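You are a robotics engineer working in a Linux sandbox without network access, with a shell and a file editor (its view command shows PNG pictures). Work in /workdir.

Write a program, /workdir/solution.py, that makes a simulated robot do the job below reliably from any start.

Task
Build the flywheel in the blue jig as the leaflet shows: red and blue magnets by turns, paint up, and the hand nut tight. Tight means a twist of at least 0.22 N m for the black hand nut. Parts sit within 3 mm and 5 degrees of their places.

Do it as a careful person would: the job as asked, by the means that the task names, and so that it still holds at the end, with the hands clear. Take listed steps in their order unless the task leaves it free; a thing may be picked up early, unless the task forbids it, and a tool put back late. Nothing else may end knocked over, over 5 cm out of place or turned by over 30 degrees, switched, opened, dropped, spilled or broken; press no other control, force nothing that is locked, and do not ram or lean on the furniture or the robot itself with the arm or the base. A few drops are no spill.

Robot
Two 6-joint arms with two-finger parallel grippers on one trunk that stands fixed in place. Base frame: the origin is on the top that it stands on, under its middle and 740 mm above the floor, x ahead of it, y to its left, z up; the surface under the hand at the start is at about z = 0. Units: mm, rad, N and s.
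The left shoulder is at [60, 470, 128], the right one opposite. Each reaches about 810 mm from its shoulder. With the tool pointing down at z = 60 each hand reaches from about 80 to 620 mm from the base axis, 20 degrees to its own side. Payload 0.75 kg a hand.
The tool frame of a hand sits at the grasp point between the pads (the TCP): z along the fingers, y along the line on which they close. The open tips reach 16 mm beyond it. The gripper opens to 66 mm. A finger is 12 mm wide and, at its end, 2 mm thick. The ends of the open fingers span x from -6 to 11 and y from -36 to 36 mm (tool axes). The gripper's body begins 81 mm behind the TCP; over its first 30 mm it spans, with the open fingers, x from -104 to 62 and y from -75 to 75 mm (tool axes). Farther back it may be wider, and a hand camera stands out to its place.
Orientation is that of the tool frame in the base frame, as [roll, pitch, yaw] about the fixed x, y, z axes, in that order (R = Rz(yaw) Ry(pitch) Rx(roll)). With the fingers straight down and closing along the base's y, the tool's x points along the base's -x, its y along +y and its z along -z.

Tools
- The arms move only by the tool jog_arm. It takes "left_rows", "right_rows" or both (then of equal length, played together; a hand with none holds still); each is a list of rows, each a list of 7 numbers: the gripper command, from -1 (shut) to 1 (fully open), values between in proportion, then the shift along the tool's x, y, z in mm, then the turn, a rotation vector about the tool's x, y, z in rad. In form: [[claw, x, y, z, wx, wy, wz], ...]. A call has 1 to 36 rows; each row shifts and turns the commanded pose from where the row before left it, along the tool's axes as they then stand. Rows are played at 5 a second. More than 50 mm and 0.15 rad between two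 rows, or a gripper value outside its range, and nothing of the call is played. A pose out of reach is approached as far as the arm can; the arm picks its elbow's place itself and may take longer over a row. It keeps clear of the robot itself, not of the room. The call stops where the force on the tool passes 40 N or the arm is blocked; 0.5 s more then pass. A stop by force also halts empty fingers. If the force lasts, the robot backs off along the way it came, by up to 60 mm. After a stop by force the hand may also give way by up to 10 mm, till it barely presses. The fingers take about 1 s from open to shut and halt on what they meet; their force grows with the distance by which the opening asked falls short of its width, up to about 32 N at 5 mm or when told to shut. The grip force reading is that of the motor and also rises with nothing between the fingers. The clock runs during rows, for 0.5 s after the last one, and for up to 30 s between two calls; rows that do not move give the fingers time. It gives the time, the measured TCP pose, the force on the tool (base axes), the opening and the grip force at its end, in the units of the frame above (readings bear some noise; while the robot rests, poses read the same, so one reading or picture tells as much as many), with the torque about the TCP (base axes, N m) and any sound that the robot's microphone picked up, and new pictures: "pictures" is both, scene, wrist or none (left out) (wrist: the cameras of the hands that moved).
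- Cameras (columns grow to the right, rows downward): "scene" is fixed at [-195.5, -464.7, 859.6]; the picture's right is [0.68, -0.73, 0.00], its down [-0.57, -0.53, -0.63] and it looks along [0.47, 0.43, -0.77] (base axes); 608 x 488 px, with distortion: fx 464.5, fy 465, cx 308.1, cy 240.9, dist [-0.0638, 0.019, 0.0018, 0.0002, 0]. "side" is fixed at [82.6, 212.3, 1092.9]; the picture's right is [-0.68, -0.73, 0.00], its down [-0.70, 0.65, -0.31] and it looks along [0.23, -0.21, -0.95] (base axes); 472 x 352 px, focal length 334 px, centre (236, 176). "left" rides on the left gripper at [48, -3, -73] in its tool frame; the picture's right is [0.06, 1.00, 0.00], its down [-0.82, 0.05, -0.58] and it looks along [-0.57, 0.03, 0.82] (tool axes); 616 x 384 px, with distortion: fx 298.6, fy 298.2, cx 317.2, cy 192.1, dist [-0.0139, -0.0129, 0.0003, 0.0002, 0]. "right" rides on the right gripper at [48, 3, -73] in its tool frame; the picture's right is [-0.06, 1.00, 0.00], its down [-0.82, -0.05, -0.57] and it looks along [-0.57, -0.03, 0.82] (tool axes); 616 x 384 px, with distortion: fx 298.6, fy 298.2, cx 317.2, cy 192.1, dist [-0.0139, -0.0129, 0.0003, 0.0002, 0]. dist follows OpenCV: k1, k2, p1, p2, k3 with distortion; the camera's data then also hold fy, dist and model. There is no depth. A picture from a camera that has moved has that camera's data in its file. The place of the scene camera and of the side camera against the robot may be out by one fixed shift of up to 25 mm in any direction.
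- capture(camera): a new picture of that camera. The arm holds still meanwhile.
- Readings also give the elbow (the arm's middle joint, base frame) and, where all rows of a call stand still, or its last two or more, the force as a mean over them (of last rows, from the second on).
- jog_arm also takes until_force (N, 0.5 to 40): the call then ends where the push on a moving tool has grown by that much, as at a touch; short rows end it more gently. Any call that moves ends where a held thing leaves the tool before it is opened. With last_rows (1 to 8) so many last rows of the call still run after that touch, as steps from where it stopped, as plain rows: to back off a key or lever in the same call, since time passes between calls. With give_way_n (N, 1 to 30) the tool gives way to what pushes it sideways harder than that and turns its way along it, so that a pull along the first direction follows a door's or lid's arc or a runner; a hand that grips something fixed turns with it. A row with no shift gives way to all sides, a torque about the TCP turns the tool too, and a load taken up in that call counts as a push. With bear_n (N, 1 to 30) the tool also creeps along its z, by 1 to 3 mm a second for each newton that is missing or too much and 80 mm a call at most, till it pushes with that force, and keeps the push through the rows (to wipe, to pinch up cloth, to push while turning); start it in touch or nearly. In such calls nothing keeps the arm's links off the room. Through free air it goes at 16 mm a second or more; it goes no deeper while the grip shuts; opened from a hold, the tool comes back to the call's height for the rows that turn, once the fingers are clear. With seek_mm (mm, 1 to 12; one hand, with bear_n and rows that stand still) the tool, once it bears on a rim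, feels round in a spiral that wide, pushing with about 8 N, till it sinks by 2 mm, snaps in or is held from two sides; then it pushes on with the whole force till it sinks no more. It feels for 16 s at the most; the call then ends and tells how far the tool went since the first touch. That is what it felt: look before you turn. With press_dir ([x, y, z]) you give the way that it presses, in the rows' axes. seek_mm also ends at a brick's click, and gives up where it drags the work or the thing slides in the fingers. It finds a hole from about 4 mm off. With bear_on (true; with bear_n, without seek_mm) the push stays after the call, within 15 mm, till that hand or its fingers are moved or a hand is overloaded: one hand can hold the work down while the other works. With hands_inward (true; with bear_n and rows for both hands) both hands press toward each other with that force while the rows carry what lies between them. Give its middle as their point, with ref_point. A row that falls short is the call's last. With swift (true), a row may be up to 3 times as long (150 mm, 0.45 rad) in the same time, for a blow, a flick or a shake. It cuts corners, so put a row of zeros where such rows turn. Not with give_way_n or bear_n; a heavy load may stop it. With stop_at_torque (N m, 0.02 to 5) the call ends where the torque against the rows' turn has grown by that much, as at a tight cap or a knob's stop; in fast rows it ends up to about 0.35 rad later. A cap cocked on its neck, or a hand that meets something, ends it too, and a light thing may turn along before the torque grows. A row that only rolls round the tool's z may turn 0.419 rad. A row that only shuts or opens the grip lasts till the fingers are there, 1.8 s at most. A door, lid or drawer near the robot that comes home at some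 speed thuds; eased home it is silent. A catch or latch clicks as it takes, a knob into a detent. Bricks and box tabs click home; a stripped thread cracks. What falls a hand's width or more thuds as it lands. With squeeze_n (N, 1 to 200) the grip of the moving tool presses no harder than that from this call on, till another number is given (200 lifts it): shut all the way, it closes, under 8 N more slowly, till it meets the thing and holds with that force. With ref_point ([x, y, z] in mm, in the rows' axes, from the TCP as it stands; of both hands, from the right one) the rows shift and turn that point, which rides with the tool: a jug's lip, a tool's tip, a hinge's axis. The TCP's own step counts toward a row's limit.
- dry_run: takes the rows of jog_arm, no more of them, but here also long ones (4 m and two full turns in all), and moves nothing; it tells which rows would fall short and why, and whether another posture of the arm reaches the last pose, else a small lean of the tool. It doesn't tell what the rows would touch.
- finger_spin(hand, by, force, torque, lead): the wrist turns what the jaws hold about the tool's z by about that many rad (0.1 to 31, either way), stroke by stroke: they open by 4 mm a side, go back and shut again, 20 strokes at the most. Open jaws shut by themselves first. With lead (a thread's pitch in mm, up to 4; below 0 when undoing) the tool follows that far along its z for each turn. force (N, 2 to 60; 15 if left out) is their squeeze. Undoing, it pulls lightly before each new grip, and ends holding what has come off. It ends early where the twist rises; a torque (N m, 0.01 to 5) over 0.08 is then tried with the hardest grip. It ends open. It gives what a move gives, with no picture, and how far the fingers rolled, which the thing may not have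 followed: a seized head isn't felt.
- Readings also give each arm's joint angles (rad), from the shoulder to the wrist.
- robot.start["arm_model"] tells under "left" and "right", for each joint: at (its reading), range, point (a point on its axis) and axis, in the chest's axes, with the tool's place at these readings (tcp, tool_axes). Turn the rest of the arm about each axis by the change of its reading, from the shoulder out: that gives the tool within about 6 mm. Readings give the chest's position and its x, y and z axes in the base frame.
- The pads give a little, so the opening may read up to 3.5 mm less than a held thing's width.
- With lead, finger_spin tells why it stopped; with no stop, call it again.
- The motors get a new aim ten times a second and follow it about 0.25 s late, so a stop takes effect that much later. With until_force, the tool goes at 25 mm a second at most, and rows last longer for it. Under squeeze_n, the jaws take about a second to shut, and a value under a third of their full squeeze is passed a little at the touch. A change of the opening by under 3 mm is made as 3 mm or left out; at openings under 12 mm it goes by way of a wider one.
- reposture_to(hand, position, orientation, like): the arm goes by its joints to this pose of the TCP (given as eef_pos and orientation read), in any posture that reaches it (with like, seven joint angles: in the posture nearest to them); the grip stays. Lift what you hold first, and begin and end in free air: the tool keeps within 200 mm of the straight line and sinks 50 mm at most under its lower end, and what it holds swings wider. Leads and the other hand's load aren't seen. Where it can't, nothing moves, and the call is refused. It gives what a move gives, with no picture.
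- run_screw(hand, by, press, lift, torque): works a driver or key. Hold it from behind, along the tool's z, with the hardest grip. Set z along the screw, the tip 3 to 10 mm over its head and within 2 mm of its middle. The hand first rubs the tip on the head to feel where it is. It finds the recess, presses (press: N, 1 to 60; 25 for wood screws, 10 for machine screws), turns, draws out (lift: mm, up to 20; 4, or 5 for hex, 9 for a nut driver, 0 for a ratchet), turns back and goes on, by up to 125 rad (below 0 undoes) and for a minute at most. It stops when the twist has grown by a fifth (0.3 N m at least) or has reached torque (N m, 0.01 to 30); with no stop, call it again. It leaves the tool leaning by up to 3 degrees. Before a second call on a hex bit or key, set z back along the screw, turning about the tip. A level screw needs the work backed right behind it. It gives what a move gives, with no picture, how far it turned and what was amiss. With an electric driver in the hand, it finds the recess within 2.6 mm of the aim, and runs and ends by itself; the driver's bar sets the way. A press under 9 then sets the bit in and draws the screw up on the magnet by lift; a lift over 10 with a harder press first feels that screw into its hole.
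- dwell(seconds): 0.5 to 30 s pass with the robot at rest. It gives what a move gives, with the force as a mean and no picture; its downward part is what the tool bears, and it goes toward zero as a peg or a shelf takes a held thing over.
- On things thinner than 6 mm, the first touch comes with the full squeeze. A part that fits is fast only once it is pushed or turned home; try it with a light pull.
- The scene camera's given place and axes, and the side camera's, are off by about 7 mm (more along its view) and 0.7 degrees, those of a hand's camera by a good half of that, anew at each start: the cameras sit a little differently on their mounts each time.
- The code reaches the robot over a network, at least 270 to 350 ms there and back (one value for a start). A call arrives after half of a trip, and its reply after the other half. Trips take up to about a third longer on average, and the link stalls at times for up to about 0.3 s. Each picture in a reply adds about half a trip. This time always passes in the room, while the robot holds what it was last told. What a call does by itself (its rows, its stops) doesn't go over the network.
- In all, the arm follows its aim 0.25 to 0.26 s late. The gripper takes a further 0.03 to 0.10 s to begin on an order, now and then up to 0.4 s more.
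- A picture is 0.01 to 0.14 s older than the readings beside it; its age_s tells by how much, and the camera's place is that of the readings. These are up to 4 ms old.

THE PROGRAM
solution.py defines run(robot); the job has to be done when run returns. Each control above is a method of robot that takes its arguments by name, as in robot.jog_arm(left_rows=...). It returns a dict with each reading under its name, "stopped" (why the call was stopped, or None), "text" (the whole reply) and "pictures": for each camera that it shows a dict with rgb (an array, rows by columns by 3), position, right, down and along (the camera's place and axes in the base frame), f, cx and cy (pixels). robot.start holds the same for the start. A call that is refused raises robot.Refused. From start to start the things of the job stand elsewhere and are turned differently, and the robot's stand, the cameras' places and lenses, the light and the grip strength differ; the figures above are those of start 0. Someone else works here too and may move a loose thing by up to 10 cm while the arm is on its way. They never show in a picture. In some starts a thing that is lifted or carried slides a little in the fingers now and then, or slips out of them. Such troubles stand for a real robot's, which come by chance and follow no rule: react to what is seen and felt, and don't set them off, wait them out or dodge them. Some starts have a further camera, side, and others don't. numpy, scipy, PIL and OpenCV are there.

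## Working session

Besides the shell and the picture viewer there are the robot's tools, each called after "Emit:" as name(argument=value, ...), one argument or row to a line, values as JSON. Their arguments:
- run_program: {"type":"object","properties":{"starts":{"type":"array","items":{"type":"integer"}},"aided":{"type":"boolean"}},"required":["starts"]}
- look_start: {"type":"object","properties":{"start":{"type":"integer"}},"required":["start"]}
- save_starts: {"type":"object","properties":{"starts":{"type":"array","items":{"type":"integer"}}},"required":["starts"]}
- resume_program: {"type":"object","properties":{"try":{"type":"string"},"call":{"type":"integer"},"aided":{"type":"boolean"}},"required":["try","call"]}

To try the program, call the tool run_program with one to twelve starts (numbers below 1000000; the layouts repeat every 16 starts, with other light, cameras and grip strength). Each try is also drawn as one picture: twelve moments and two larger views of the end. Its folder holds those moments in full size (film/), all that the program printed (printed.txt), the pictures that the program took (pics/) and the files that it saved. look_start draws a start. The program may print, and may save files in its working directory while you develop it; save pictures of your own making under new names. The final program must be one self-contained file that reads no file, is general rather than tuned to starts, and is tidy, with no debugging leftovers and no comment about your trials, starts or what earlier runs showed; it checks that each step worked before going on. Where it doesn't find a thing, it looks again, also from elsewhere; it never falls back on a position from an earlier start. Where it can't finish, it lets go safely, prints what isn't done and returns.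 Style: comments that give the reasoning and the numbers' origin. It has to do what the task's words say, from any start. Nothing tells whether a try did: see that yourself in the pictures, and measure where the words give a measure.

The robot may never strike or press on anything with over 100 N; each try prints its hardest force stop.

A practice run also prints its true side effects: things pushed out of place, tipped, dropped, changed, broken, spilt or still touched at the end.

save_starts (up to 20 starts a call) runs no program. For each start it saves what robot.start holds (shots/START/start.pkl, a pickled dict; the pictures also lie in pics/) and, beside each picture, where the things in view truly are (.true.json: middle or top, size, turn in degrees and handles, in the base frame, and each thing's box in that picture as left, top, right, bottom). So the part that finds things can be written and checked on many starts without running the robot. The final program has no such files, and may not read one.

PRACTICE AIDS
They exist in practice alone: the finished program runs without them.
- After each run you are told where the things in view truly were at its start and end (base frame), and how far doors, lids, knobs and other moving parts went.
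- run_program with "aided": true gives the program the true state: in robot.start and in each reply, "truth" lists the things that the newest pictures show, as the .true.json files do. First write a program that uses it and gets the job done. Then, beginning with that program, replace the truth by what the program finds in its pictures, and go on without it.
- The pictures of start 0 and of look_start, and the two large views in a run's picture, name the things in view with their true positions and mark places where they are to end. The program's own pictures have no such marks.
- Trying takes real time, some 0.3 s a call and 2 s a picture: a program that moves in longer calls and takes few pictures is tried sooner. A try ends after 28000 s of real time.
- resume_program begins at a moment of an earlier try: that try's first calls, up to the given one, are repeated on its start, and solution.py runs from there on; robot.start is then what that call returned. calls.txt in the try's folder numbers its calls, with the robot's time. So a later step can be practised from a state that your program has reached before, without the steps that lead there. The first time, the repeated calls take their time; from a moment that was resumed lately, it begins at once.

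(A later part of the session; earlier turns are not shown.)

```bash
cd /workdir && cat src/a_*.py src/b_*.py
```

```text
"""Builds the flywheel in the blue jig.

The arms are soft and their readings are degrees off, while the parts fit with
under half a millimetre of play. So everything is measured with the hand
cameras, by fitting edge models of the parts, and the same fits calibrate the
arms as the work goes on. Each part is found, looked at, gripped, measured in
the fingers, set in, and checked in its seat before the next is begun.

Units are mm and rad. A pose is a 4 x 4 matrix; most functions take stacks.
"""
from copy import copy
from dataclasses import dataclass
from functools import cached_property

import cv2
import numpy as np
from scipy.linalg import block_diag
from scipy.spatial.transform import Rotation

DEG = np.pi / 180
UP = np.array([0., 0., 1.])


# ---------------------------------------------------------------- geometry

def rot(axis, angle):
    """Turn about the x (0), y (1) or z (2) axis."""
    angle = np.asarray(angle, float)
    M = np.tile(np.eye(4), angle.shape + (1, 1))
    i, j = (axis + 1) % 3, (axis + 2) % 3
    M[..., i, i] = M[..., j, j] = np.cos(angle)
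    M[..., j, i] = np.sin(angle)
    M[..., i, j] = -M[..., j, i]
    return M


def shift(x=0., y=0., z=0.):
    p = np.stack(np.broadcast_arrays(x, y, z), -1)
    M = np.tile(np.eye(4), p.shape[:-1] + (1, 1))
    M[..., :3, 3] = p
    return M


def inverse(M):
    out = M.copy()
    out[..., :3, :3] = M[..., :3, :3].swapaxes(-1, -2)
    out[..., :3, 3:] = -out[..., :3, :3] @ M[..., :3, 3:]
    return out


def apply(M, points):
    """Points (3 or n x 3) carried by a pose or by each of a stack of poses."""
    points = np.asarray(points, float)
    if points.ndim == 1:
        return M[..., :3, :3] @ points + M[..., :3, 3]
    return points @ M[..., :3, :3].swapaxes(-1, -2) + M[..., None, :3, 3]


def norm(v):
    return np.linalg.norm(v, axis=-1)


def unit(v):
    return v / (norm(v)[..., None] + 1e-12)


def nudged(M, d, about=(0, 0, 0)):
    """M shifted by d[:3] and turned by d[3:], in outer axes, about its own point `about`."""
    out = np.eye(4)
    out[:3, :3] = Rotation.from_rotvec(d[3:]).as_matrix() @ M[:3, :3]
    out[:3, 3] = apply(M, about) + d[:3] - out[:3, :3] @ about
    return out


def difference(A, B, about=(0, 0, 0)):
    """The nudge that takes A to B."""
    turn = Rotation.from_matrix(B[..., :3, :3] @ A[..., :3, :3].swapaxes(-1, -2))
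    return np.concatenate([apply(B, about) - apply(A, about), turn.as_rotvec()], -1)


def tilt(M):
    return np.arccos(np.clip(M[..., 2, 2], -1, 1))


def heading(M):
    """Turn about the vertical of a pose that is roughly upright."""
    return np.arctan2(M[..., 1, 0] - M[..., 0, 1], M[..., 0, 0] + M[..., 1, 1])


def wrapped(angle, period=2 * np.pi):
    return (angle + period / 2) % period - period / 2


def spread(across, along, lean, turn):
    """Standard deviations of a pose: across and along z (mm), lean and turn about z (degrees)."""
    return np.array([across, across, along, lean * DEG, lean * DEG, turn * DEG], float)


def grid(*axes):
    return np.stack(np.meshgrid(*axes, indexing="ij"), -1).reshape(-1, len(axes))


def downward(yaw, pitch):
    """Tool turned fingers down; with yaw 0 its camera looks ahead, and pitch lifts the tips ahead."""
    return rot(2, yaw) @ rot(1, np.pi - np.asarray(pitch))


# -------------------------------------------------------------- kinematics
# Link lengths and joint ranges are those of robot.start["arm_model"].

SIDE = {"left": 1, "right": -1}
SHOULDER = {hand: np.array([60., 470. * side, 128.]) for hand, side in SIDE.items()}
AXES = (2, 1, 1, 2, 1, 2)
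LINKS = shift(*np.array([[0, 0, 0], [0, 0, 0], [59.55, 0, 300], [0, 0, 200], [0, 0, 100], [0, 0, 200]]).T)
UPPER_ARM, ELBOW_OFFSET = np.hypot(59.55, 300), np.arctan2(59.55, 300)
FOREARM, HAND_LENGTH = 300., 200.
# The wrist's pitch is kept positive and off its singularity, so that there is one posture per pose.
JOINT_LOW = np.array([-3.054, -1.815, ELBOW_OFFSET + .1, -1.9, .15, -3.054])
JOINT_HIGH = np.array([3.054, 1.222, 3.107, 1.9, 2.199, 3.054])


def joint_frames(hand, q):
    """The frame of each joint, from the shoulder out. The last is the tool's."""
    M, frames = shift(*SHOULDER[hand]), []
    for j in range(6):
        M = M @ LINKS[j] @ rot(AXES[j], q[..., j])
        frames.append(M)
    return np.stack(frames, -3)


def forward(hand, q):
    return joint_frames(hand, q)[..., 5, :, :]


def two_links(r, z):
    """Shoulder and elbow angles, elbow up, for a wrist r out and z up from the shoulder."""
    bend = np.arccos(np.clip((r * r + z * z - UPPER_ARM ** 2 - FOREARM ** 2) / (2 * UPPER_ARM * FOREARM), -1, 1))
    lead = np.arctan2(FOREARM * np.sin(bend), UPPER_ARM + FOREARM * np.cos(bend))
    return np.arctan2(r, z) - lead - ELBOW_OFFSET, bend + ELBOW_OFFSET


def solve_joints(hand, M):
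    wrist = M[..., :3, 3] - HAND_LENGTH * M[..., :3, 2] - SHOULDER[hand]
    q1 = np.arctan2(wrist[..., 1], wrist[..., 0])
    q2, q3 = two_links(norm(wrist[..., :2]), wrist[..., 2])
    W = rot(1, -q2 - q3) @ rot(2, -q1) @ M
    return np.stack([q1, q2, q3, np.arctan2(W[..., 1, 2], W[..., 0, 2]), tilt(W),
                     np.arctan2(W[..., 2, 1], -W[..., 2, 0])], -1)


def joint_margin(q):
    """How far the joints are from their limits; negative where the pose is out of reach."""
    return np.minimum(q - JOINT_LOW, JOINT_HIGH - q).min(-1)


def to_polar(q):
    """Joints as wrist bearing, radius and height plus three hand angles. Moves that are
    straight in these keep the hand upright and in reach, and never wind the wrist."""
    upper, fore = q[..., 1] + ELBOW_OFFSET, q[..., 1] + q[..., 2]
    return np.stack([q[..., 0], UPPER_ARM * np.sin(upper) + FOREARM * np.sin(fore),
                     UPPER_ARM * np.cos(upper) + FOREARM * np.cos(fore),
                     q[..., 3], fore + q[..., 4], q[..., 5]], -1)


def from_polar(c):
    q2, q3 = two_links(c[..., 1], c[..., 2])
    return np.stack([c[..., 0], q2, q3, c[..., 3], c[..., 4] - q2 - q3, c[..., 5]], -1)


# Rough masses (kg) of such an arm's links, each with its joint and its middle in that joint's frame.
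MASSES = ((1, (30, 0, 206), .8), (2, (0, 0, 105), .32), (3, (0, 0, 50), .41),
          (4, (0, 0, 40), .11), (5, (-15, 0, -115), .75))


def joint_axes(frames):
    return np.stack([frames[..., j, :3, AXES[j]] for j in range(6)], -2)


def jacobian(hand, q):
    """The tool's nudge for a turn of each joint."""
    frames = joint_frames(hand, q)
    axes = joint_axes(frames)
    return np.c_[np.cross(axes, frames[5, :3, 3] - frames[:, :3, 3]), axes].T


def weight_torques(hand, q, masses=MASSES):
    """What the arm's own weight, or a load, puts on each joint, in N m. Sag and friction grow with it."""
    frames = joint_frames(hand, q)
    axes, torques = joint_axes(frames), np.zeros(q.shape)
    for link, middle, mass in masses:
        lever = apply(frames[..., link, :, :], middle)[..., None, :] - frames[..., :3, 3]
        turning = lever[..., 0] * axes[..., 1] - lever[..., 1] * axes[..., 0]
        torques += 9.81e-3 * mass * turning * (np.arange(6) <= link)
    return torques


# ------------------------------------------------------------------ shapes
# All sizes were measured by fitting these models to close-ups from several sides.
# A part's origin is the middle of its underside, as it sits in the flywheel.

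ANY_RADIUS = (0, 0, -1e4, 1e4)


def tube(r0, r1, z0, z1, x=0., y=0., cuts=()):
    """A solid is up to six planes (normal, offset) and a ring (middle, inner and outer radius)."""
    return [(0, 0, -1, -z0), (0, 0, 1, z1), *cuts], (x, y, r0 or -1e4, r1)


def block(x0, x1, y0, y1, z0, z1, place=np.eye(4)):
    normals = np.vstack([-np.eye(3), np.eye(3)]) @ place[:3, :3].T
    return np.c_[normals, np.array([-x0, -y0, -z0, x1, y1, z1]) + normals @ place[:3, 3]], ANY_RADIUS


def arc(r, z, x=0., y=0., span=(0, 2 * np.pi), step=3.):
    """Edges are rows of a point and the edge's direction there."""
    n = max(3, round(r * (span[1] - span[0]) / step))
    a = span[0] + (span[1] - span[0]) * (np.arange(n) + .5) / n
    return np.c_[x + r * np.cos(a), y + r * np.sin(a), np.full(n, z), -np.sin(a), np.cos(a), np.zeros(n)]


def line(a, b, step=3.):
    a, b = np.array(a, float), np.array(b, float)
    n = max(2, round(norm(b - a) / step))
    return np.c_[a + np.outer((np.arange(n) + .5) / n, b - a), np.tile(unit(b - a), (n, 1))]


def rectangle(x0, x1, y0, y1, z, step=4.):
    corners = [(x0, y0, z), (x1, y0, z), (x1, y1, z), (x0, y1, z)]
    return np.vstack([line(corners[i - 1], corners[i], step) for i in range(4)])


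def carried(M, edges):
    return np.c_[apply(M, edges[:, :3]), edges[:, 3:] @ M[:3, :3].T]


def repeated(edges, n, first=0.):
    return np.vstack([carried(rot(2, first + 2 * np.pi * k / n), edges) for k in range(n)])


class Shape:
    """Solids (for hiding and for collisions), sharp edges, and spots of known colour on the surface. The
    outlines of barrels (r, z0, z1) depend on the eye; so do those of brims (r, z), where a barrel tapers off."""

    def __init__(self, solids, edges=(), barrels=(), spots=None, brims=()):
        self.planes = np.tile([0, 0, 1, 1e4], (len(solids), 6, 1))
        for planes, (given, _) in zip(self.planes, solids):
            planes[:len(given)] = np.array(given) / norm(np.array(given)[:, :3])[:, None]
        self.rings = np.array([ring for _, ring in solids], float)
        self.edges = np.vstack([np.zeros((0, 6)), *edges])
        self.barrels, self.brims = barrels, brims
        self.spots = {colour: np.array(points, float)[:, :3] for colour, points in (spots or {}).items()}
        points = self.edges[:, :3] if len(self.edges) else np.zeros((1, 3))
        self.corners, self.middle = points, (points.min(0) + points.max(0)) / 2
        self.radius = norm(points - self.middle).max() if len(self.edges) else np.inf

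    @cached_property
    def bound(self):
        """The radius of a ball about the middle that holds all of it."""
        return max(self.radius, norm(self.corners - self.middle).max())

    @cached_property
    def filled(self):
        """The same without its bores."""
        shape = copy(self)
        shape.rings = np.c_[self.rings[:, :2], np.full(len(self.rings), -1e4), self.rings[:, 3]]
        return shape

    def marked(self, edges):
        """The same with these edges alone."""
        shape = copy(self)
        shape.edges, shape.barrels, shape.spots = edges, (), {}
        return shape

    def outline(self, eye):
        edges = [self.edges]
        for r, z0, z1 in self.barrels:
            half = np.arccos(min(r / (norm(eye[:2]) + 1e-9), 1))
            if half > .3:
                side = line((r, 0, z0), (r, 0, z1), max(1.2, r / 12))
                edges += [carried(rot(2, np.arctan2(eye[1], eye[0]) + a), side) for a in (-half, half)]
        if norm(eye[:2]) < .7 * eye[2]:
            edges += [arc(r, z, step=1) for r, z in self.brims]
        return np.vstack(edges)

    def distance(self, points):
        """Lower bound on the distance to the shape; negative inside it."""
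        flat = points.reshape(-1, 3)
        best = np.full(len(flat), np.inf)
        for planes, (x, y, r0, r1) in zip(self.planes, self.rings):
            d = (planes[:, :3] @ flat.T - planes[:, 3:]).max(0)
            r = np.hypot(flat[:, 0] - x, flat[:, 1] - y)
            best = np.minimum(best, np.maximum(d, np.maximum(r - r1, r0 - r)))
        return best.reshape(points.shape[:-1])

    def hides(self, points, eye, skin=.12):
        """Whether the shape, less a skin so that it spares its own edges, lies between point and eye."""
        rays = eye - points
        room = self.planes[..., 3:] - skin - self.planes[..., :3] @ points.T
        rate = self.planes[..., :3] @ rays.T + 1e-9
        t = room / rate
        enter = np.maximum(np.where(rate < 0, t, 0).max(1), 0)
        leave = np.minimum(np.where(rate > 0, t, 1).min(1), 1)
        start = points[:, :2] - self.rings[:, None, :2]
        a, b, c = (rays[:, :2] ** 2).sum(-1) + 1e-9, (start * rays[:, :2]).sum(-1), (start ** 2).sum(-1)
        first, last, least = (np.sqrt(abs(a * t * t + 2 * b * t + c))
                              for t in (enter, leave, np.clip(-b / a, enter, leave)))
        return ((enter < leave) & (least < self.rings[:, 3:] - skin)
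                & (np.maximum(first, last) > self.rings[:, 2:3] + skin)).any(0)


def rivet_holes(r, z):
    return repeated(arc(r, z, 27, step=1.8), 6, 30 * DEG)


PLATE_TOP, DISC_TOP, SHAFT_TOP, STUD_TOP = 14., 30., 57., 85.
JIG = Shape(
    [block(-80, 80, -80, 80, 0, PLATE_TOP), tube(0, 59.1, 0, DISC_TOP), tube(0, 12.8, 0, DISC_TOP + 3),
     tube(0, 8.5, 0, SHAFT_TOP - 2), tube(0, 4, 0, STUD_TOP), block(-11.2, 0, -2, 2, 0, DISC_TOP + 21)],
    [rectangle(-79.9, 79.9, -79.9, 79.9, PLATE_TOP, 6), arc(59.1, DISC_TOP, step=4), rivet_holes(3.8, DISC_TOP)],
    spots={"blue": np.vstack([rectangle(-72, 72, -72, 72, PLATE_TOP, 24), repeated(arc(78, PLATE_TOP, span=(.6, 1), step=10), 4)])})
JIG.corners = np.vstack([JIG.corners, grid([-80, 80], [-80, 80], [0]), (0, 0, STUD_TOP)])

PIN_HOLES = repeated(arc(2.45, 4, 39.2, step=1), 2)
CUP = Shape(
    [tube(52.2, 55.5, 0, 32), tube(53.6, 55, 0, 34), tube(13.4, 55.5, 0, 4)],
    [arc(55.3, 33.3, step=5), arc(55.3, .5, step=6), arc(13.4, 4), rivet_holes(3.4, 4), PIN_HOLES],
    [(55.5, 3, 31)], {"brass": np.vstack([arc(20, 4, step=12), arc(46, 4, step=20), arc(55.5, 17, step=20)])})

KEYWAY = np.vstack([line((-8.8, y, 24), (-11.7, y, 24), .7) for y in (-2.4, 2.4)] + [line((-11.7, -2.2, 24), (-11.7, 2.2, 24), .7)])
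HUB = Shape(
    [tube(8.83, 36, 0, 5), tube(8.83, 15.45, 0, 24)],
    [arc(36.2, 5, step=4), arc(36.2, 0, step=5), rivet_holes(3.3, 5), arc(15.45, 24),
     arc(8.83, 24, span=(-2.85, 2.85), step=2), KEYWAY],
    [(15.45, 8, 23)], {"grey": np.vstack([arc(33, 5, step=14), arc(13.5, 24, step=10)])})

RIVET = Shape(
    [tube(0, 5.5, 17, 21.3), tube(0, 4.8, 17, 22), tube(0, 3, 4, 17), tube(0, 1.7, 0, 17)],
    [arc(4.8, 22, step=1.3), arc(5.5, 17, step=1.5), arc(1.7, 0, step=2)],
    [(5.5, 17.3, 21), (3, 4, 17)], brims=[(3, 4)])

RIB = np.vstack([line((51.5, s, 3), (51.5, s, 21), 4) for s in (-2, 2)]
                + [line((45.5, s, 22), (51.5, s, 22), 1.6) for s in (-2, 2)] + [line((51.5, -1.6, 23), (51.5, 1.6, 23))])
CAGE = Shape(
    [tube(42.6, 44.6, 0, 26), tube(42.6, 51.5, 0, 1.5)]
    + [block(43, 51.5, -2, 2, 0, 22, rot(2, (22.5 + 45 * k) * DEG)) for k in range(8)],
    [arc(51.5, .7, step=5), arc(44.6, 25.5, step=5), arc(42.6, 0, step=5), repeated(RIB, 8, 22.5 * DEG)],
    spots={"green": np.vstack([arc(42.6, 13, step=16), arc(43.6, 26, step=16), repeated(arc(44.6, 13, span=(-.2, .2)), 8),
                               repeated(line((47, 0, 22), (50, 0, 22)), 8, 22.5 * DEG)])})

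# A magnet is an arc of the ring that the eight make; its origin is the arc's middle and x points outward.
POCKET_RADIUS, MAGNET_ANGLE = 48.4, 18.55 * DEG


def magnet_shape(colour):
    a, x = MAGNET_ANGLE, -POCKET_RADIUS
    inner, outer = POCKET_RADIUS - 3, POCKET_RADIUS + 3
    edges = [arc(r, z, x, span=(-a, a), step=2.5) for r in (inner, outer) for z in (0, 11, 24)]
    spots = {colour: [arc(POCKET_RADIUS, 24, x, span=(-.9 * a, .9 * a), step=4)], "black": []}
    for name, z in ((colour, 20), (colour, 15), ("black", 7), ("black", 3)):
        spots[name] += [arc(r, z, x, span=(-.9 * a, .9 * a), step=6) for r in (inner, outer)]
    spots["black"].append(arc(POCKET_RADIUS, 0, x, span=(-.9 * a, .9 * a), step=4))
    for end in (-a, a):
        face = [line((inner, 0, z), (outer, 0, z), 2) for z in (0, 11, 24)]
        face += [line((r, 0, 0), (r, 0, 24), 2.5) for r in (inner, outer)]
        edges.append(carried(shift(x) @ rot(2, end), np.vstack(face)))
    ends = [(-np.sin(a), s * np.cos(a), 0, POCKET_RADIUS * np.sin(a)) for s in (-1, 1)]
    return Shape([tube(inner, outer, 0, 24, x, cuts=ends)], edges, spots={c: np.vstack(p) for c, p in spots.items()})


LINER = Shape(
    [tube(40, 42, 0, 15), tube(40.4, 47.5, 14.5, 16)],
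    [arc(47.5, 15.6, step=4), arc(40.4, 16, step=4), arc(40, 0, step=5), arc(41.6, 0, step=5)], [(42, 3, 13)])

BAR_END = np.arcsin(12 / 50.5)
BAR = Shape(
    [tube(4.4, 50.5, 0, 12, cuts=[(0, -1, 0, 12), (0, 1, 0, 12)])],
    [arc(4.4, z, step=1.5) for z in (0, 12)]
    + [repeated(np.vstack([line((-49, 12, z), (49, 12, z), 4), arc(50.5, z, span=(-BAR_END, BAR_END), step=2)]), 2)
       for z in (0, 12)],
    spots={"orange": np.vstack([rectangle(-45, 45, -8, 8, z, 12) for z in (0, 12)] + [rectangle(-49, 49, -12, 12, 6, 12)])})

# The nut's knob is a disc with six lobes, the first along x, over a brass boss.
NUT_RADIUS = 18.3
NUT = Shape(
    [tube(4.3, 15, 8, 22), tube(4, 8.5, 0, 9)]
    + [block(10, NUT_RADIUS - .3, -4, 4, 8, 22, rot(2, 60 * k * DEG)) for k in range(6)],
    [arc(4.3, 22, step=2), arc(8.5, 0)]
    + [repeated(arc(NUT_RADIUS, z, span=(-13 * DEG, 13 * DEG), step=1.8), 6) for z in (8, 22)]
    + [repeated(arc(6.55, z, 21.55, span=(130 * DEG, 230 * DEG), step=2), 6, 30 * DEG) for z in (8, 22)],
    spots={"black": np.vstack([arc(8, 22, step=8), arc(13, 22, step=8), arc(13, 8, step=8),
                               repeated(line((NUT_RADIUS, 0, 11), (NUT_RADIUS, 0, 19), 4), 6)])})


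def rack_shape(half_x, half_y, openings):
    """A tray with a flange at each end that is screwed down in its corners."""
    ends, top = half_x + 17.7, RACK_TOP
    shape = Shape([block(-half_x, half_x, -half_y, half_y, 0, top), block(-ends, ends, -half_y, half_y, 0, FLANGE_TOP)],
                  [rectangle(-half_x, half_x, -half_y, half_y, top, 6), rectangle(-ends, ends, -half_y, half_y, FLANGE_TOP, 8),
                   *openings])
    shape.screws = np.c_[grid([9.5 - ends, ends - 9.5], [9 - half_y, half_y - 9]), np.full(4, FLANGE_TOP + 1)]
    return shape


RACK_TOP, FLANGE_TOP = 14., 5.
SLOTS, SOCKETS = grid([-63, -21, 21, 63], [-28, 28]), grid([-40, 0, 40], [-18, 18])
MAGNET_RACK = rack_shape(75, 52, [rectangle(x - 4.5, x + 4.5, y - 17.1, y + 17.1, RACK_TOP, 5) for x, y in SLOTS])
RIVET_RACK = rack_shape(52.1, 30, [arc(3.2, RACK_TOP, x, y, step=1.8) for x, y in SOCKETS])


def leaflet_shape(lean=30 * DEG, half=210., height=310.):
    """The board on its wedge; the origin is the middle of its foot, x points away from the reader.
    Its marks are the frame, the panels' lines and the dark blue jigs in the last two panels."""
    board = rot(1, lean)

    def strokes(*corners):
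        return carried(board, np.vstack([line((0, *a), (0, *b), 7) for a, b in zip(corners, corners[1:])]))

    edges = [strokes((half, 185), (half, 0), (-half, 0), (-half, 185)), strokes((-5.4, 36), (-68.7, 13.4), (-96.5, 60)),
             strokes((-118, 11.4), (-186.7, 11.4), (-186.7, 80), (-118, 80), (-118, 11.4))]
    edges += [strokes((y, 7), (y, 181)) for y in (-101, 0, 101)] + [strokes((-202, z), (202, z)) for z in (94, 181)]
    blue = np.vstack([grid([0], [-124, -181], [18, 31, 60, 74]), [(0, -20, 37), (0, -64, 22), (0, -78, 41), (0, -88, 57)]])
    wedge = [(0, 0, -1, 0), (0, 0, 1, height * np.cos(lean)), (1, 0, 0, 190), (0, 1, 0, half), (0, -1, 0, half),
             (-np.cos(lean), 0, np.sin(lean), 0)]
    shape = Shape([(wedge, ANY_RADIUS)], edges, spots={"blue": apply(board, blue)})
    shape.corners = np.vstack([apply(board, grid([0], [-half, half], [0, height])), grid([190], [-half, half], [0])])
    return shape


LEAFLET = leaflet_shape()

# Fingers, in the tool frame: where the pads end, and how the faces slope back from there.
TIP, PAD_NEAR, PAD_FAR, TIP_THICKNESS = 14.6, 9.1, -.9, 1.63
NEAR_SLOPE, FAR_SLOPE, OUTER_SLOPE, INNER_SLOPE = .197, .36, .457, .1
PAD_MIDDLE = (PAD_NEAR + PAD_FAR) / 2
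FULL_OPENING = 66.


def finger_point(opening, side, near, outer, back):
    """A point `back` mm from the tip; `near` (the camera's side) and `outer` run from 0 to 1 across the blade."""
    x = near * (PAD_NEAR + NEAR_SLOPE * back) + (1 - near) * (PAD_FAR - FAR_SLOPE * back)
    y = outer * (TIP_THICKNESS + OUTER_SLOPE * back) + (1 - outer) * INNER_SLOPE * back
    return np.stack([x, side * (opening / 2 - .12 + y), TIP - back], -1)


def finger_shape(opening):
    solids, edges, y = [], [], opening / 2 - .12
    for s in (-1, 1):
        solids.append(([(0, 0, 1, TIP), (0, 0, -1, 66), (1, 0, NEAR_SLOPE, PAD_NEAR + NEAR_SLOPE * TIP),
                        (-1, 0, FAR_SLOPE, FAR_SLOPE * TIP - PAD_FAR), (0, -s, -INNER_SLOPE, -y - INNER_SLOPE * TIP),
                        (0, s, OUTER_SLOPE, y + TIP_THICKNESS + OUTER_SLOPE * TIP)], ANY_RADIUS))
        solids.append(block(-40, 27.5, *sorted((s * (y + 5), s * (y + 60))), -66, -36))  # the finger's root
        edges += [line(finger_point(opening, s, 0, 0, 0), finger_point(opening, s, 1, 0, 0), 1),
                  line(finger_point(opening, s, 0, 0, 0), finger_point(opening, s, 0, 0, 45), 2),
                  line(finger_point(opening, s, 1, 1, 0), finger_point(opening, s, 1, 1, 35), 2)]
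    return Shape(solids, edges)


def finger_hulls(opening):
    """Corners of convex bodies round what the camera sees of the fingers: a blade and a root each."""
    for side in (-1, 1):
        yield finger_point(opening, side, *grid([0, 1], [0, 1], [0, 66]).T)
        yield np.vstack([grid([-30, 27.5], side * (opening / 2 + np.array([8, 60])), [-55, -36]),
                         [finger_point(opening, side, near, 1, 28) for near in (0, 1)]])


def hand_points(opening):
    """Points all over the hand, for collisions. The body's size is that of the robot's description."""
    backs = [0, 2.5, 5, 8, 12, 16, 21, 27, 34, 42, 52, 66]
    blades = finger_point(opening, *grid([-1, 1], [0, .33, .67, 1], [0, 1], backs).T)
    roots = grid([-40, -18, 5, 27.5], np.outer([-1, 1], opening / 2 + np.array([6, 24, 42])).ravel(), [-36, -58])
    body = grid(np.linspace(-104, 62, 8), np.linspace(-75, 75, 7), [-81, -115])
    housings = np.vstack([grid([-135, -80], [-25, 25], [-112, -150]), grid([35, 66], [-22, 22], [-62])])
    wrist = grid([-45, 0, 45], [-45, 0, 45], [-160, -200, -240])
    return np.vstack([blades, roots, body, housings, wrist])
```

```bash
cd /workdir && cat src/c_*.py src/d_*.py
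```

```text
# ------------------------------------------------------------------ vision

DIRECTIONS = 8
# Hue (degrees: middle, half width), least saturation, and brightness (least, most) relative to the table.
COLOURS = {"red": (0, 11, .5, .15, 9), "orange": (22, 11, .6, .2, 9), "brass": (47, 14, .35, .2, 9),
           "green": (140, 30, .3, .12, 9), "blue": (218, 22, .27, .14, 9),
           "cream": (58, 25, .1, .6, 1.5), "black": (0, 360, -1, -1, .33), "grey": (0, 360, -1, .08, .72)}
# How far (px) from the model an edge is looked for, round by round.
FINE, COARSE = (2.5, 2, 1.5, 1.2, 1, .8, .8), (6, 5, 4, 3, 2.5, 2, 1.5, 1.2, 1, .8, .8)


def sample(image, uv):
    """The image's values at pixel positions of any shape, interpolated; 0 outside it."""
    flat = uv.reshape(-1, 2).astype(np.float32)
    rows = np.vstack([flat, np.zeros((256 - len(flat) % 256, 2), np.float32)]).reshape(-1, 256, 2)
    values = cv2.remap(image, rows, None, cv2.INTER_LINEAR).reshape(rows.shape[0] * 256, -1)
    return values[:len(flat)].reshape(uv.shape[:-1] + image.shape[2:])


def step_up(value, at, width):
    return np.clip((value - at) / width + .5, 0, 1)


class Picture:
    """One picture with its lens, and what is worked out from it. `pose` is the camera's, and
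    `free` marks the pixels that the fingers don't cover."""

    def __init__(self, data):
        self.rgb = data["rgb"]
        self.focal = np.array([data["f"], data.get("fy", data["f"])], float)
        self.centre = np.array([data["cx"], data["cy"]], float)
        self.lens = np.array(data.get("dist", np.zeros(5)), float)
        self.pose = shift(*data["position"])
        self.pose[:3, :3] = Rotation.from_matrix(np.array([data["right"], data["down"], data["along"]]).T).as_matrix()
        self.free = np.ones(self.rgb.shape[:2], np.uint8)
        self.maps = {}

    def forget(self):
        """Drops what is quickly worked out again, to save memory."""
        self.maps = {}
        for name in ("gradients", "hsv"):
            self.__dict__.pop(name, None)

    def pixels(self, points):
        """Where points given in the camera's frame show."""
        x = points[..., :2] / np.maximum(points[..., 2:], 1)
        r2, k = np.minimum((x * x).sum(-1, keepdims=True), 2.5), self.lens
        x = x * (1 + k[0] * r2 + k[1] * r2 * r2) + 2 * x[..., :1] * x[..., 1:] * k[[2, 3]] + (r2 + 2 * x * x) * k[[3, 2]]
        return x * self.focal + self.centre

    def project(self, points):
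        return self.pixels(apply(inverse(self.pose), points))

    def rays(self, uv):
        """Lines of sight in the camera's frame, scaled to depth 1."""
        x = ((np.asarray(uv, float) - self.centre) / self.focal).reshape(-1, 1, 2)
        x = cv2.undistortPoints(x, np.eye(3), self.lens).reshape(np.shape(uv))
        return np.concatenate([x, np.ones(x.shape[:-1] + (1,))], -1)

    def ground(self, uv, z):
        """Where the lines of sight through these pixels meet the height z."""
        rays = self.rays(uv) @ self.pose[:3, :3].T
        return self.pose[:3, 3] + rays * (z - self.pose[2, 3]) / np.minimum(rays[..., 2:], -1e-3)

    def inside(self, uv, border=3):
        return ((uv > border) & (uv < np.array(self.rgb.shape[1::-1]) - 1 - border)).all(-1)

    def sees(self, points):
        uv = self.project(points)
        return self.inside(uv) & (sample(self.free, uv) > 0)

    def cover(self, corners, mask=None, grow=2):
        """Clears the mask (by default `free`) over the convex body with these corners, given in the camera's frame."""
        corners = corners[corners[:, 2] > 8]
        if len(corners) > 2:
            hull = cv2.convexHull(np.clip(self.pixels(corners), -5e3, 5e3).round().astype(np.int32))
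            cv2.fillConvexPoly(self.free if mask is None else mask, hull, 0)
            cv2.polylines(self.free if mask is None else mask, [hull], True, 0, 2 * grow + 1)

    @cached_property
    def gradients(self):
        """Colour gradients (x, y) at a fine and a coarse scale. Shadows and stains are as steep
        at both, true edges only at the fine one."""
        image = self.rgb.astype(np.float32)
        blurred = [cv2.GaussianBlur(image, (0, 0), sigma) for sigma in (.6, 2.5)]
        return [[cv2.Sobel(b, -1, dx, 1 - dx, scale=1 / 8) for dx in (1, 0)] for b in blurred]

    @cached_property
    def faintest(self):
        """The gradient that counts as half an edge: a little over the grain of this camera."""
        grain = np.median(abs(self.gradients[0][0][::4, ::4] - self.gradients[1][0][::4, ::4]))
        return max(.7, 2.2 * grain)

    @cached_property
    def edge_maps(self):
        """For each direction of the normal, how surely (0 to 255) a sharp edge runs within a pixel."""
        strengths = []
        x, y = np.meshgrid(np.arange(-3., 4), np.arange(-3., 4))
        mean = np.full((1, 3), 1 / 3)
        for a in np.arange(DIRECTIONS) * np.pi / DIRECTIONS:
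            c, s = np.cos(a), np.sin(a)
            along = np.exp(-(x * c + y * s) ** 2 / .4 - (y * c - x * s) ** 2 / 4).astype(np.float32)
            fine, coarse = (cv2.addWeighted(gx, c, gy, s, 0) for gx, gy in self.gradients)
            fine = cv2.filter2D(fine, -1, along / along.sum())
            strengths.append([cv2.sqrt(cv2.transform(g * g, mean)) for g in (fine, coarse)])
        strongest = np.max([fine for fine, _ in strengths], 0) + 1e-3
        maps = []
        for fine, coarse in strengths:
            sharp = np.maximum(fine - coarse, 0) ** 2
            aligned = np.square(np.square(np.square(fine / strongest)))
            sure = 255 * aligned * sharp / (sharp + self.faintest ** 2)
            maps.append(cv2.GaussianBlur(cv2.dilate(sure, np.ones((3, 3))) * .6 + sure * .4, (0, 0), .6).astype(np.uint8))
        return np.array(maps)

    @cached_property
    def hsv(self):
        """Hue, saturation and brightness, with the table (the common pale colour) taken as white."""
        some = self.rgb[::6, ::6][self.free[::6, ::6] > 0].astype(np.float32)
        level = some.max(1)
        pale = some[(some.min(1) > .7 * level) & (level >= np.median(level))]
        white = np.median(pale, 0) if len(pale) > 30 else np.full(3, 170)
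        return cv2.cvtColor(cv2.blur(self.rgb, (3, 3)).astype(np.float32) / white.astype(np.float32), cv2.COLOR_RGB2HSV)

    def colour(self, name):
        """How surely (0 to 255) each pixel has that colour."""
        if name not in self.maps:
            middle, half, least, darkest, brightest = COLOURS[name]
            hue, saturation, value = cv2.split(self.hsv)
            sure = (step_up(-abs(wrapped(hue - middle, 360)), -half, 8) * step_up(saturation, least, .15)
                    * step_up(value, darkest, .08) * step_up(-value, -brightest, .15))
            if least < 0:  # the neutral tones; the colour of very dark pixels is mostly grain
                sure *= step_up(-saturation * value, -.13, .08)
            self.maps[name] = (255 * sure).astype(np.uint8)
        return self.maps[name]


class Sighting:
    """A rigid group of shapes in one picture.

    `camera` is the camera's pose in the frame in which poses are given (the table's, or the tool's
    for a held part). `members` are (shape, pose in the group) and `screens` (shape, pose) are things
    that may hide them. For a held part the fingers are among the screens, as some of it is in front."""

    def __init__(self, picture, camera, members, screens=(), held=False):
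        self.picture, self.to_camera, self.eye = picture, inverse(camera), camera[:3, 3]
        self.members = [(members, np.eye(4))] if isinstance(members, Shape) else members
        self.screens, self.held = screens, held
        self.middle = apply(self.members[0][1], self.members[0][0].middle)
        self.radius = self.members[0][0].radius

    def unhidden(self, pose, points):
        """Which of these points of the group show."""
        world = apply(pose, points)
        shown = np.ones(len(points), bool)
        for shape, place in [(s, pose @ p) for s, p in self.members] + list(self.screens):
            back = inverse(place)
            shown &= ~shape.hides(apply(back, world), apply(back, self.eye))
        return shown

    def edges(self, pose):
        eye = apply(inverse(pose), self.eye)
        edges = np.vstack([carried(p, s.outline(apply(inverse(p), eye))) for s, p in self.members])
        end_on = abs((unit(eye - edges[:, :3]) * edges[:, 3:]).sum(1)) > .97
        return edges[self.unhidden(pose, edges[:, :3]) & ~end_on]

    def spots(self, pose):
        found = []
        for shape, place in self.members:
            for colour, points in shape.spots.items():
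                points = apply(place, points)
                found.append((colour, points[self.unhidden(pose, points)]))
        return found

    def drawn(self, pose, edges):
        """Pixel positions and normals of edges."""
        M = self.to_camera @ pose
        uv = self.picture.pixels(apply(M, edges[:, :3]))
        along = unit(self.picture.pixels(apply(M, edges[:, :3] + .1 * edges[:, 3:])) - uv)
        return uv, along[:, ::-1] * (-1, 1)

    def usable(self, uv):
        return self.picture.inside(uv) & (self.held | (sample(self.picture.free, uv) > 0))

    def slide(self, pose, reach):
        """Slides the group's image by up to `reach` mm. Returns the best likeness (0 to 1) and the pose for it."""
        picture, M = self.picture, self.to_camera @ pose
        middle = apply(M, self.middle)
        r = int(np.clip(reach * picture.focal[0] / max(middle[2], 30), 1, 90))
        stride = 1 + r // 24
        uv, normals = self.drawn(pose, self.edges(pose))
        bins = np.round(np.arctan2(normals[:, 1], normals[:, 0]) * DIRECTIONS / np.pi).astype(int) % DIRECTIONS
        edge_terms = [(picture.edge_maps[k], uv[bins == k]) for k in range(DIRECTIONS)]
        colour_terms = [(picture.colour(c), picture.pixels(apply(M, p))) for c, p in self.spots(pose)]
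        likeness = self.mean_of(edge_terms, r, stride)
        if colour_terms:
            likeness = likeness * (.25 + .75 * self.mean_of(colour_terms, r, stride))
        row, column = np.unravel_index(likeness.argmax(), likeness.shape)
        ray = picture.rays(picture.pixels(middle) + stride * np.array([column, row]) - r)
        # A held part keeps its distance from the camera, a resting one its height.
        level = UP if self.held else self.to_camera[:3, 2]
        move = ray * (middle @ level) / (ray @ level + 1e-9) - middle
        return likeness.max(), shift(*self.to_camera[:3, :3].T @ move) @ pose

    def mean_of(self, terms, r, stride):
        """For each shift, the mean of the maps under their points. A point that can't be seen counts
        as a little against, so that a mere corner that happens to fit doesn't win."""
        height, width = self.picture.free.shape
        steps = np.arange(-r, r + 1, stride)
        (total, seen), count = np.zeros((2, len(steps), len(steps))), 0
        for image, uv in terms:
            count += len(uv)
            if len(uv):
                u, v = (np.clip(uv[:, i], -999, 1999).round().astype(int)[:, None] + steps for i in (0, 1))
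                ok = ((v >= 2) & (v < height - 2))[:, :, None] & ((u >= 2) & (u < width - 2))[:, None, :]
                index = np.clip(v, 0, height - 1)[:, :, None] * width + np.clip(u, 0, width - 1)[:, None, :]
                if not self.held:
                    ok &= self.picture.free.take(index) > 0
                total += (image.take(index) * ok).sum(0) / 255
                seen += ok.sum(0)
        return total / (.75 * seen + .25 * count + 1)

    def search(self, poses, reach, keep=1):
        """The likeliest of the poses, each slid into place, as (likeness, pose), best first.
        The look of a thing changes as it slides, so the better ones are drawn anew and slid again."""
        found = sorted((self.slide(pose, reach) for pose in poses), key=lambda f: -f[0])
        if reach > 4:
            found = sorted((self.slide(pose, 3) for _, pose in found[:max(keep, 8)]), key=lambda f: -f[0])
        return found[:keep]

    def match(self, uv, normals, tolerance):
        """For each model point, the way along its normal to the likeliest edge, and its weight (0 to 1)."""
        steps = np.arange(-1, 1.01, 1 / round(5 * max(tolerance, 1))) * 2.5 * max(tolerance, 1)
        at = uv[:, None] + normals[:, None] * steps[:, None]
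        along = normals[:, None, ::-1] * (-1.2, 1.2)

        def slope(gradient, points):
            return sample(gradient[0], points) * normals[:, None, :1] + sample(gradient[1], points) * normals[:, None, 1:]

        fine = norm(sum(slope(self.picture.gradients[0], at + k * along) for k in (-1, 0, 1))) / 3 ** 1.5
        coarse = norm(slope(self.picture.gradients[1], at)) / 3 ** .5
        before, peak, after = fine[:, :-2], fine[:, 1:-1], fine[:, 2:]
        between = np.clip(.5 * (before - after) / np.minimum(before - 2 * peak + after, -1e-6), -1, 1)
        offsets = steps[1:-1] + between * (steps[1] - steps[0])
        sharp = np.maximum(peak - coarse[:, 1:-1], 0) ** 2
        weights = ((peak >= before) & (peak > after)) * np.exp(-.5 * (offsets / tolerance) ** 2)
        weights *= sharp / (sharp + (1.5 * self.picture.faintest) ** 2)
        best = np.arange(len(uv)), weights.argmax(1)
        return offsets[best], weights[best]

    def refine(self, pose, sigma, prior=None, tolerances=FINE):
        """Fits the edges, starting at `pose`, while `sigma` holds the group near `prior`."""
        prior = pose if prior is None else prior
        fit, edges = Fit(pose), None
        for i, tolerance in enumerate(tolerances):
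            if i % 3 == 0:
                edges = self.edges(pose)
                shown = len(edges)
                edges = edges[self.usable(self.drawn(pose, edges)[0])]
            if len(edges) < 8:
                return Fit(pose)
            uv, normals = self.drawn(pose, edges)
            offsets, weights = self.match(uv, normals, tolerance)
            points = apply(pose, edges[:, :3])
            moved = self.picture.pixels(apply(self.to_camera, points + .01 * np.eye(3)[:, None]))
            by_shift = ((moved - uv) * normals).sum(-1).T / .01
            J = np.c_[by_shift, np.cross(points - apply(pose, self.middle), by_shift)]
            # Neighbouring points share their errors, so each counts as good to no better than the tolerance.
            weighted = J.T * weights / tolerance ** 2
            information, pull = weighted @ J, weighted @ offsets
            step = np.linalg.solve(information + np.diag(sigma ** -2.),
                                   pull + difference(pose, prior, self.middle) / sigma ** 2)
            pose = nudged(pose, step, self.middle)
            fit = Fit(pose, weights.mean(), len(edges) / shown, information, pull - information @ step)
        return fit

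    def best(self, poses, reach, sigma, keep=3):
        """The fit that the picture supports best, from the likeliest of these poses."""
        fits = [self.refine(pose, sigma, tolerances=COARSE[3:]) for _, pose in self.search(poses, reach, keep)]
        fit = max(fits, key=lambda f: f.support)
        fit.likeness = self.slide(fit.pose, .1)[0]
        return fit


class Fit:
    """A fitted pose; the share of the edges in view that were found (`support`), and the share of the
    edges that were in view (`seen`). `information` and `pull` keep what the picture alone says."""

    def __init__(self, pose, support=0., seen=0., information=None, pull=None):
        self.pose, self.support, self.seen = pose, support, seen
        self.information, self.pull, self.likeness = information, pull, 0.


# ------------------------------------------------------------- calibration

class Calibration:
    """The arms' true geometry and the places of the fixed things, from all fits so far.

    Each arm has an offset in every joint, a sag in the three that bear weight, a nudge of its
    camera and a shift of its base. Each fixed thing has x, y and a turn."""

    OFFSETS, SAGS, CAMERA, BASE, SIZE = slice(0, 6), slice(6, 9), slice(9, 15), slice(15, 18), 18
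    SAGGING = [1, 2, 4]
    # How large these may be: the tool is a few degrees off, mostly in the wrist; sags are per N m.
    SPREAD = np.r_[.015, .01, .012, .045, .03, .045, .0015, .004, .008, np.full(3, 5), np.full(3, .4 * DEG), 4, 4, 1]
    # What the model leaves unexplained in the place of a camera.
    LEFTOVER = spread(.5, .5, .15, .15)

    def __init__(self, mounts):
        self.nominal = mounts
        self.first = {hand: i * self.SIZE for i, hand in enumerate(mounts)}
        self.values, self.spreads = np.zeros(2 * self.SIZE), np.tile(self.SPREAD, 2)
        self.means = self.values.copy()
        self.covariance = np.diag(self.spreads ** 2)
        self.records = []

    def arm(self, hand):
        return self.values[self.first[hand]:][:self.SIZE]

    def mount(self, hand):
        return nudged(self.nominal[hand], self.arm(hand)[self.CAMERA])

    def errors(self, hand, q):
        """True less read joint angles."""
        errors = np.zeros(q.shape) + self.arm(hand)[self.OFFSETS]
        errors[..., self.SAGGING] += self.arm(hand)[self.SAGS] * weight_torques(hand, q)[..., self.SAGGING]
        return errors

    def frames(self, hand, q):
        return shift(*self.arm(hand)[self.BASE]) @ joint_frames(hand, q + self.errors(hand, q))

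    def tool(self, hand, q):
        """Where the tool truly is when the joints read q."""
        return self.frames(hand, q)[..., 5, :, :]

    def joints(self, hand, tool):
        """What the joints read when the tool truly is there."""
        q = solve_joints(hand, shift(*-self.arm(hand)[self.BASE]) @ tool)
        return q - self.errors(hand, q - self.errors(hand, q))

    def add_place(self, name, pose):
        self.first[name] = len(self.values)
        guess = [pose[0, 3], pose[1, 3], heading(pose)]
        self.values, self.means = np.r_[self.values, guess], np.r_[self.means, guess]
        self.spreads = np.r_[self.spreads, 25, 25, 3 * DEG]
        self.covariance = block_diag(self.covariance, np.diag(self.spreads[-3:] ** 2))

    def fix(self, name):
        """Keeps a thing where it now is, so that later fits can't shift the frame that all else is noted in."""
        i = self.first[name] + np.arange(3)
        self.means[i], self.spreads[i] = self.values[i], (.01, .01, 1e-4)
        self.solve()

    def place(self, name):
        x, y, turn = self.values[self.first[name]:][:3]
        return shift(x, y) @ rot(2, turn)

    def add_fingers(self, hand, sighting, fit):
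        """The fingers show where the camera sits on the tool. Their model is good to about 0.2 mm."""
        self.record(hand, None, sighting, fit, np.eye(4), np.diag(spread(.2, .2, .3, .3) ** 2))

    def add(self, hand, q, sighting, fit, truth):
        """`truth` is the name of a fixed thing, or the pose of a loose one of which only
        the height and the lean are known."""
        lever, ray = np.eye(6), apply(fit.pose, sighting.middle) - sighting.eye
        lever[:3, 3:] = np.cross(ray, np.eye(3))
        noise = lever @ np.diag(self.LEFTOVER ** 2) @ lever.T
        # Blur and shade make a thing look some 0.4 px larger or smaller, and so nearer or farther.
        noise[:3, :3] += np.outer(ray, ray) * (.4 * norm(ray) / sighting.picture.focal[0] / sighting.radius) ** 2
        if not isinstance(truth, str):
            noise += np.diag(spread(100, .2, .1, 60) ** 2)
        self.record(hand, q, sighting, fit, truth, noise)

    def record(self, hand, q, sighting, fit, truth, noise):
        softened = np.linalg.inv(np.eye(6) + fit.information @ noise)
        information = softened @ fit.information
        aim = np.linalg.solve(information + 1e-6 * np.eye(6), softened @ fit.pull)
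        self.records.append((hand, q, sighting.to_camera @ fit.pose, sighting.middle, truth, information, aim))

    def effects(self, hand, q, point, name=None):
        """The camera's pose, and how each value moves something seen at `point` (in the camera's
        frame) against the fixed thing of that name. With q None, all is in the tool's frame."""
        effects = np.zeros((len(self.values), 6))
        J, frames = effects[self.first[hand]:][:self.SIZE], None if q is None else self.frames(hand, q)
        tool = np.eye(4) if q is None else frames[5]
        camera = tool @ self.mount(hand)
        point, axes = apply(camera, point), tool[:3, :3].T
        J[self.CAMERA] = np.block([[axes, np.zeros((3, 3))], [np.cross(axes, point - camera[:3, 3]), axes]])
        if q is not None:
            axes = joint_axes(frames)
            J[self.OFFSETS] = np.c_[np.cross(axes, point - frames[:, :3, 3]), axes]
            J[self.SAGS] = J[self.SAGGING] * weight_torques(hand, q)[self.SAGGING, None]
            J[self.BASE, :3] = np.eye(3)
        if name:
            effects[self.first[name] + np.arange(3), [0, 1, 5]] = -1
        return camera, effects.T

    def solve(self, rounds=1):
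        """Gauss-Newton steps in which records that disagree with the rest count for less."""
        for _ in range(rounds):
            H = np.diag(self.spreads ** -2.)
            g = H @ (self.means - self.values)
            for hand, q, seen, middle, truth, information, aim in self.records:
                name = truth if isinstance(truth, str) else None
                camera, J = self.effects(hand, q, apply(seen, middle), name)
                miss = difference(camera @ seen, self.place(name) if name else truth, middle) - aim
                doubt = J @ self.covariance @ J.T
                surprise = miss @ np.linalg.solve(np.eye(6) + information @ doubt, information @ miss)
                weighted = J.T @ information / (1 + surprise / 20)
                H += weighted @ J
                g += weighted @ miss
            self.covariance = np.linalg.inv(H)
            self.values = self.values + self.covariance @ g

    def doubt(self, hand, q, point, name=None):
        """Standard deviations of the pose of something seen at `point` in the camera's frame."""
        J = self.effects(hand, q, point, name)[1]
        return np.sqrt(np.diag(J @ self.covariance @ J.T))
```

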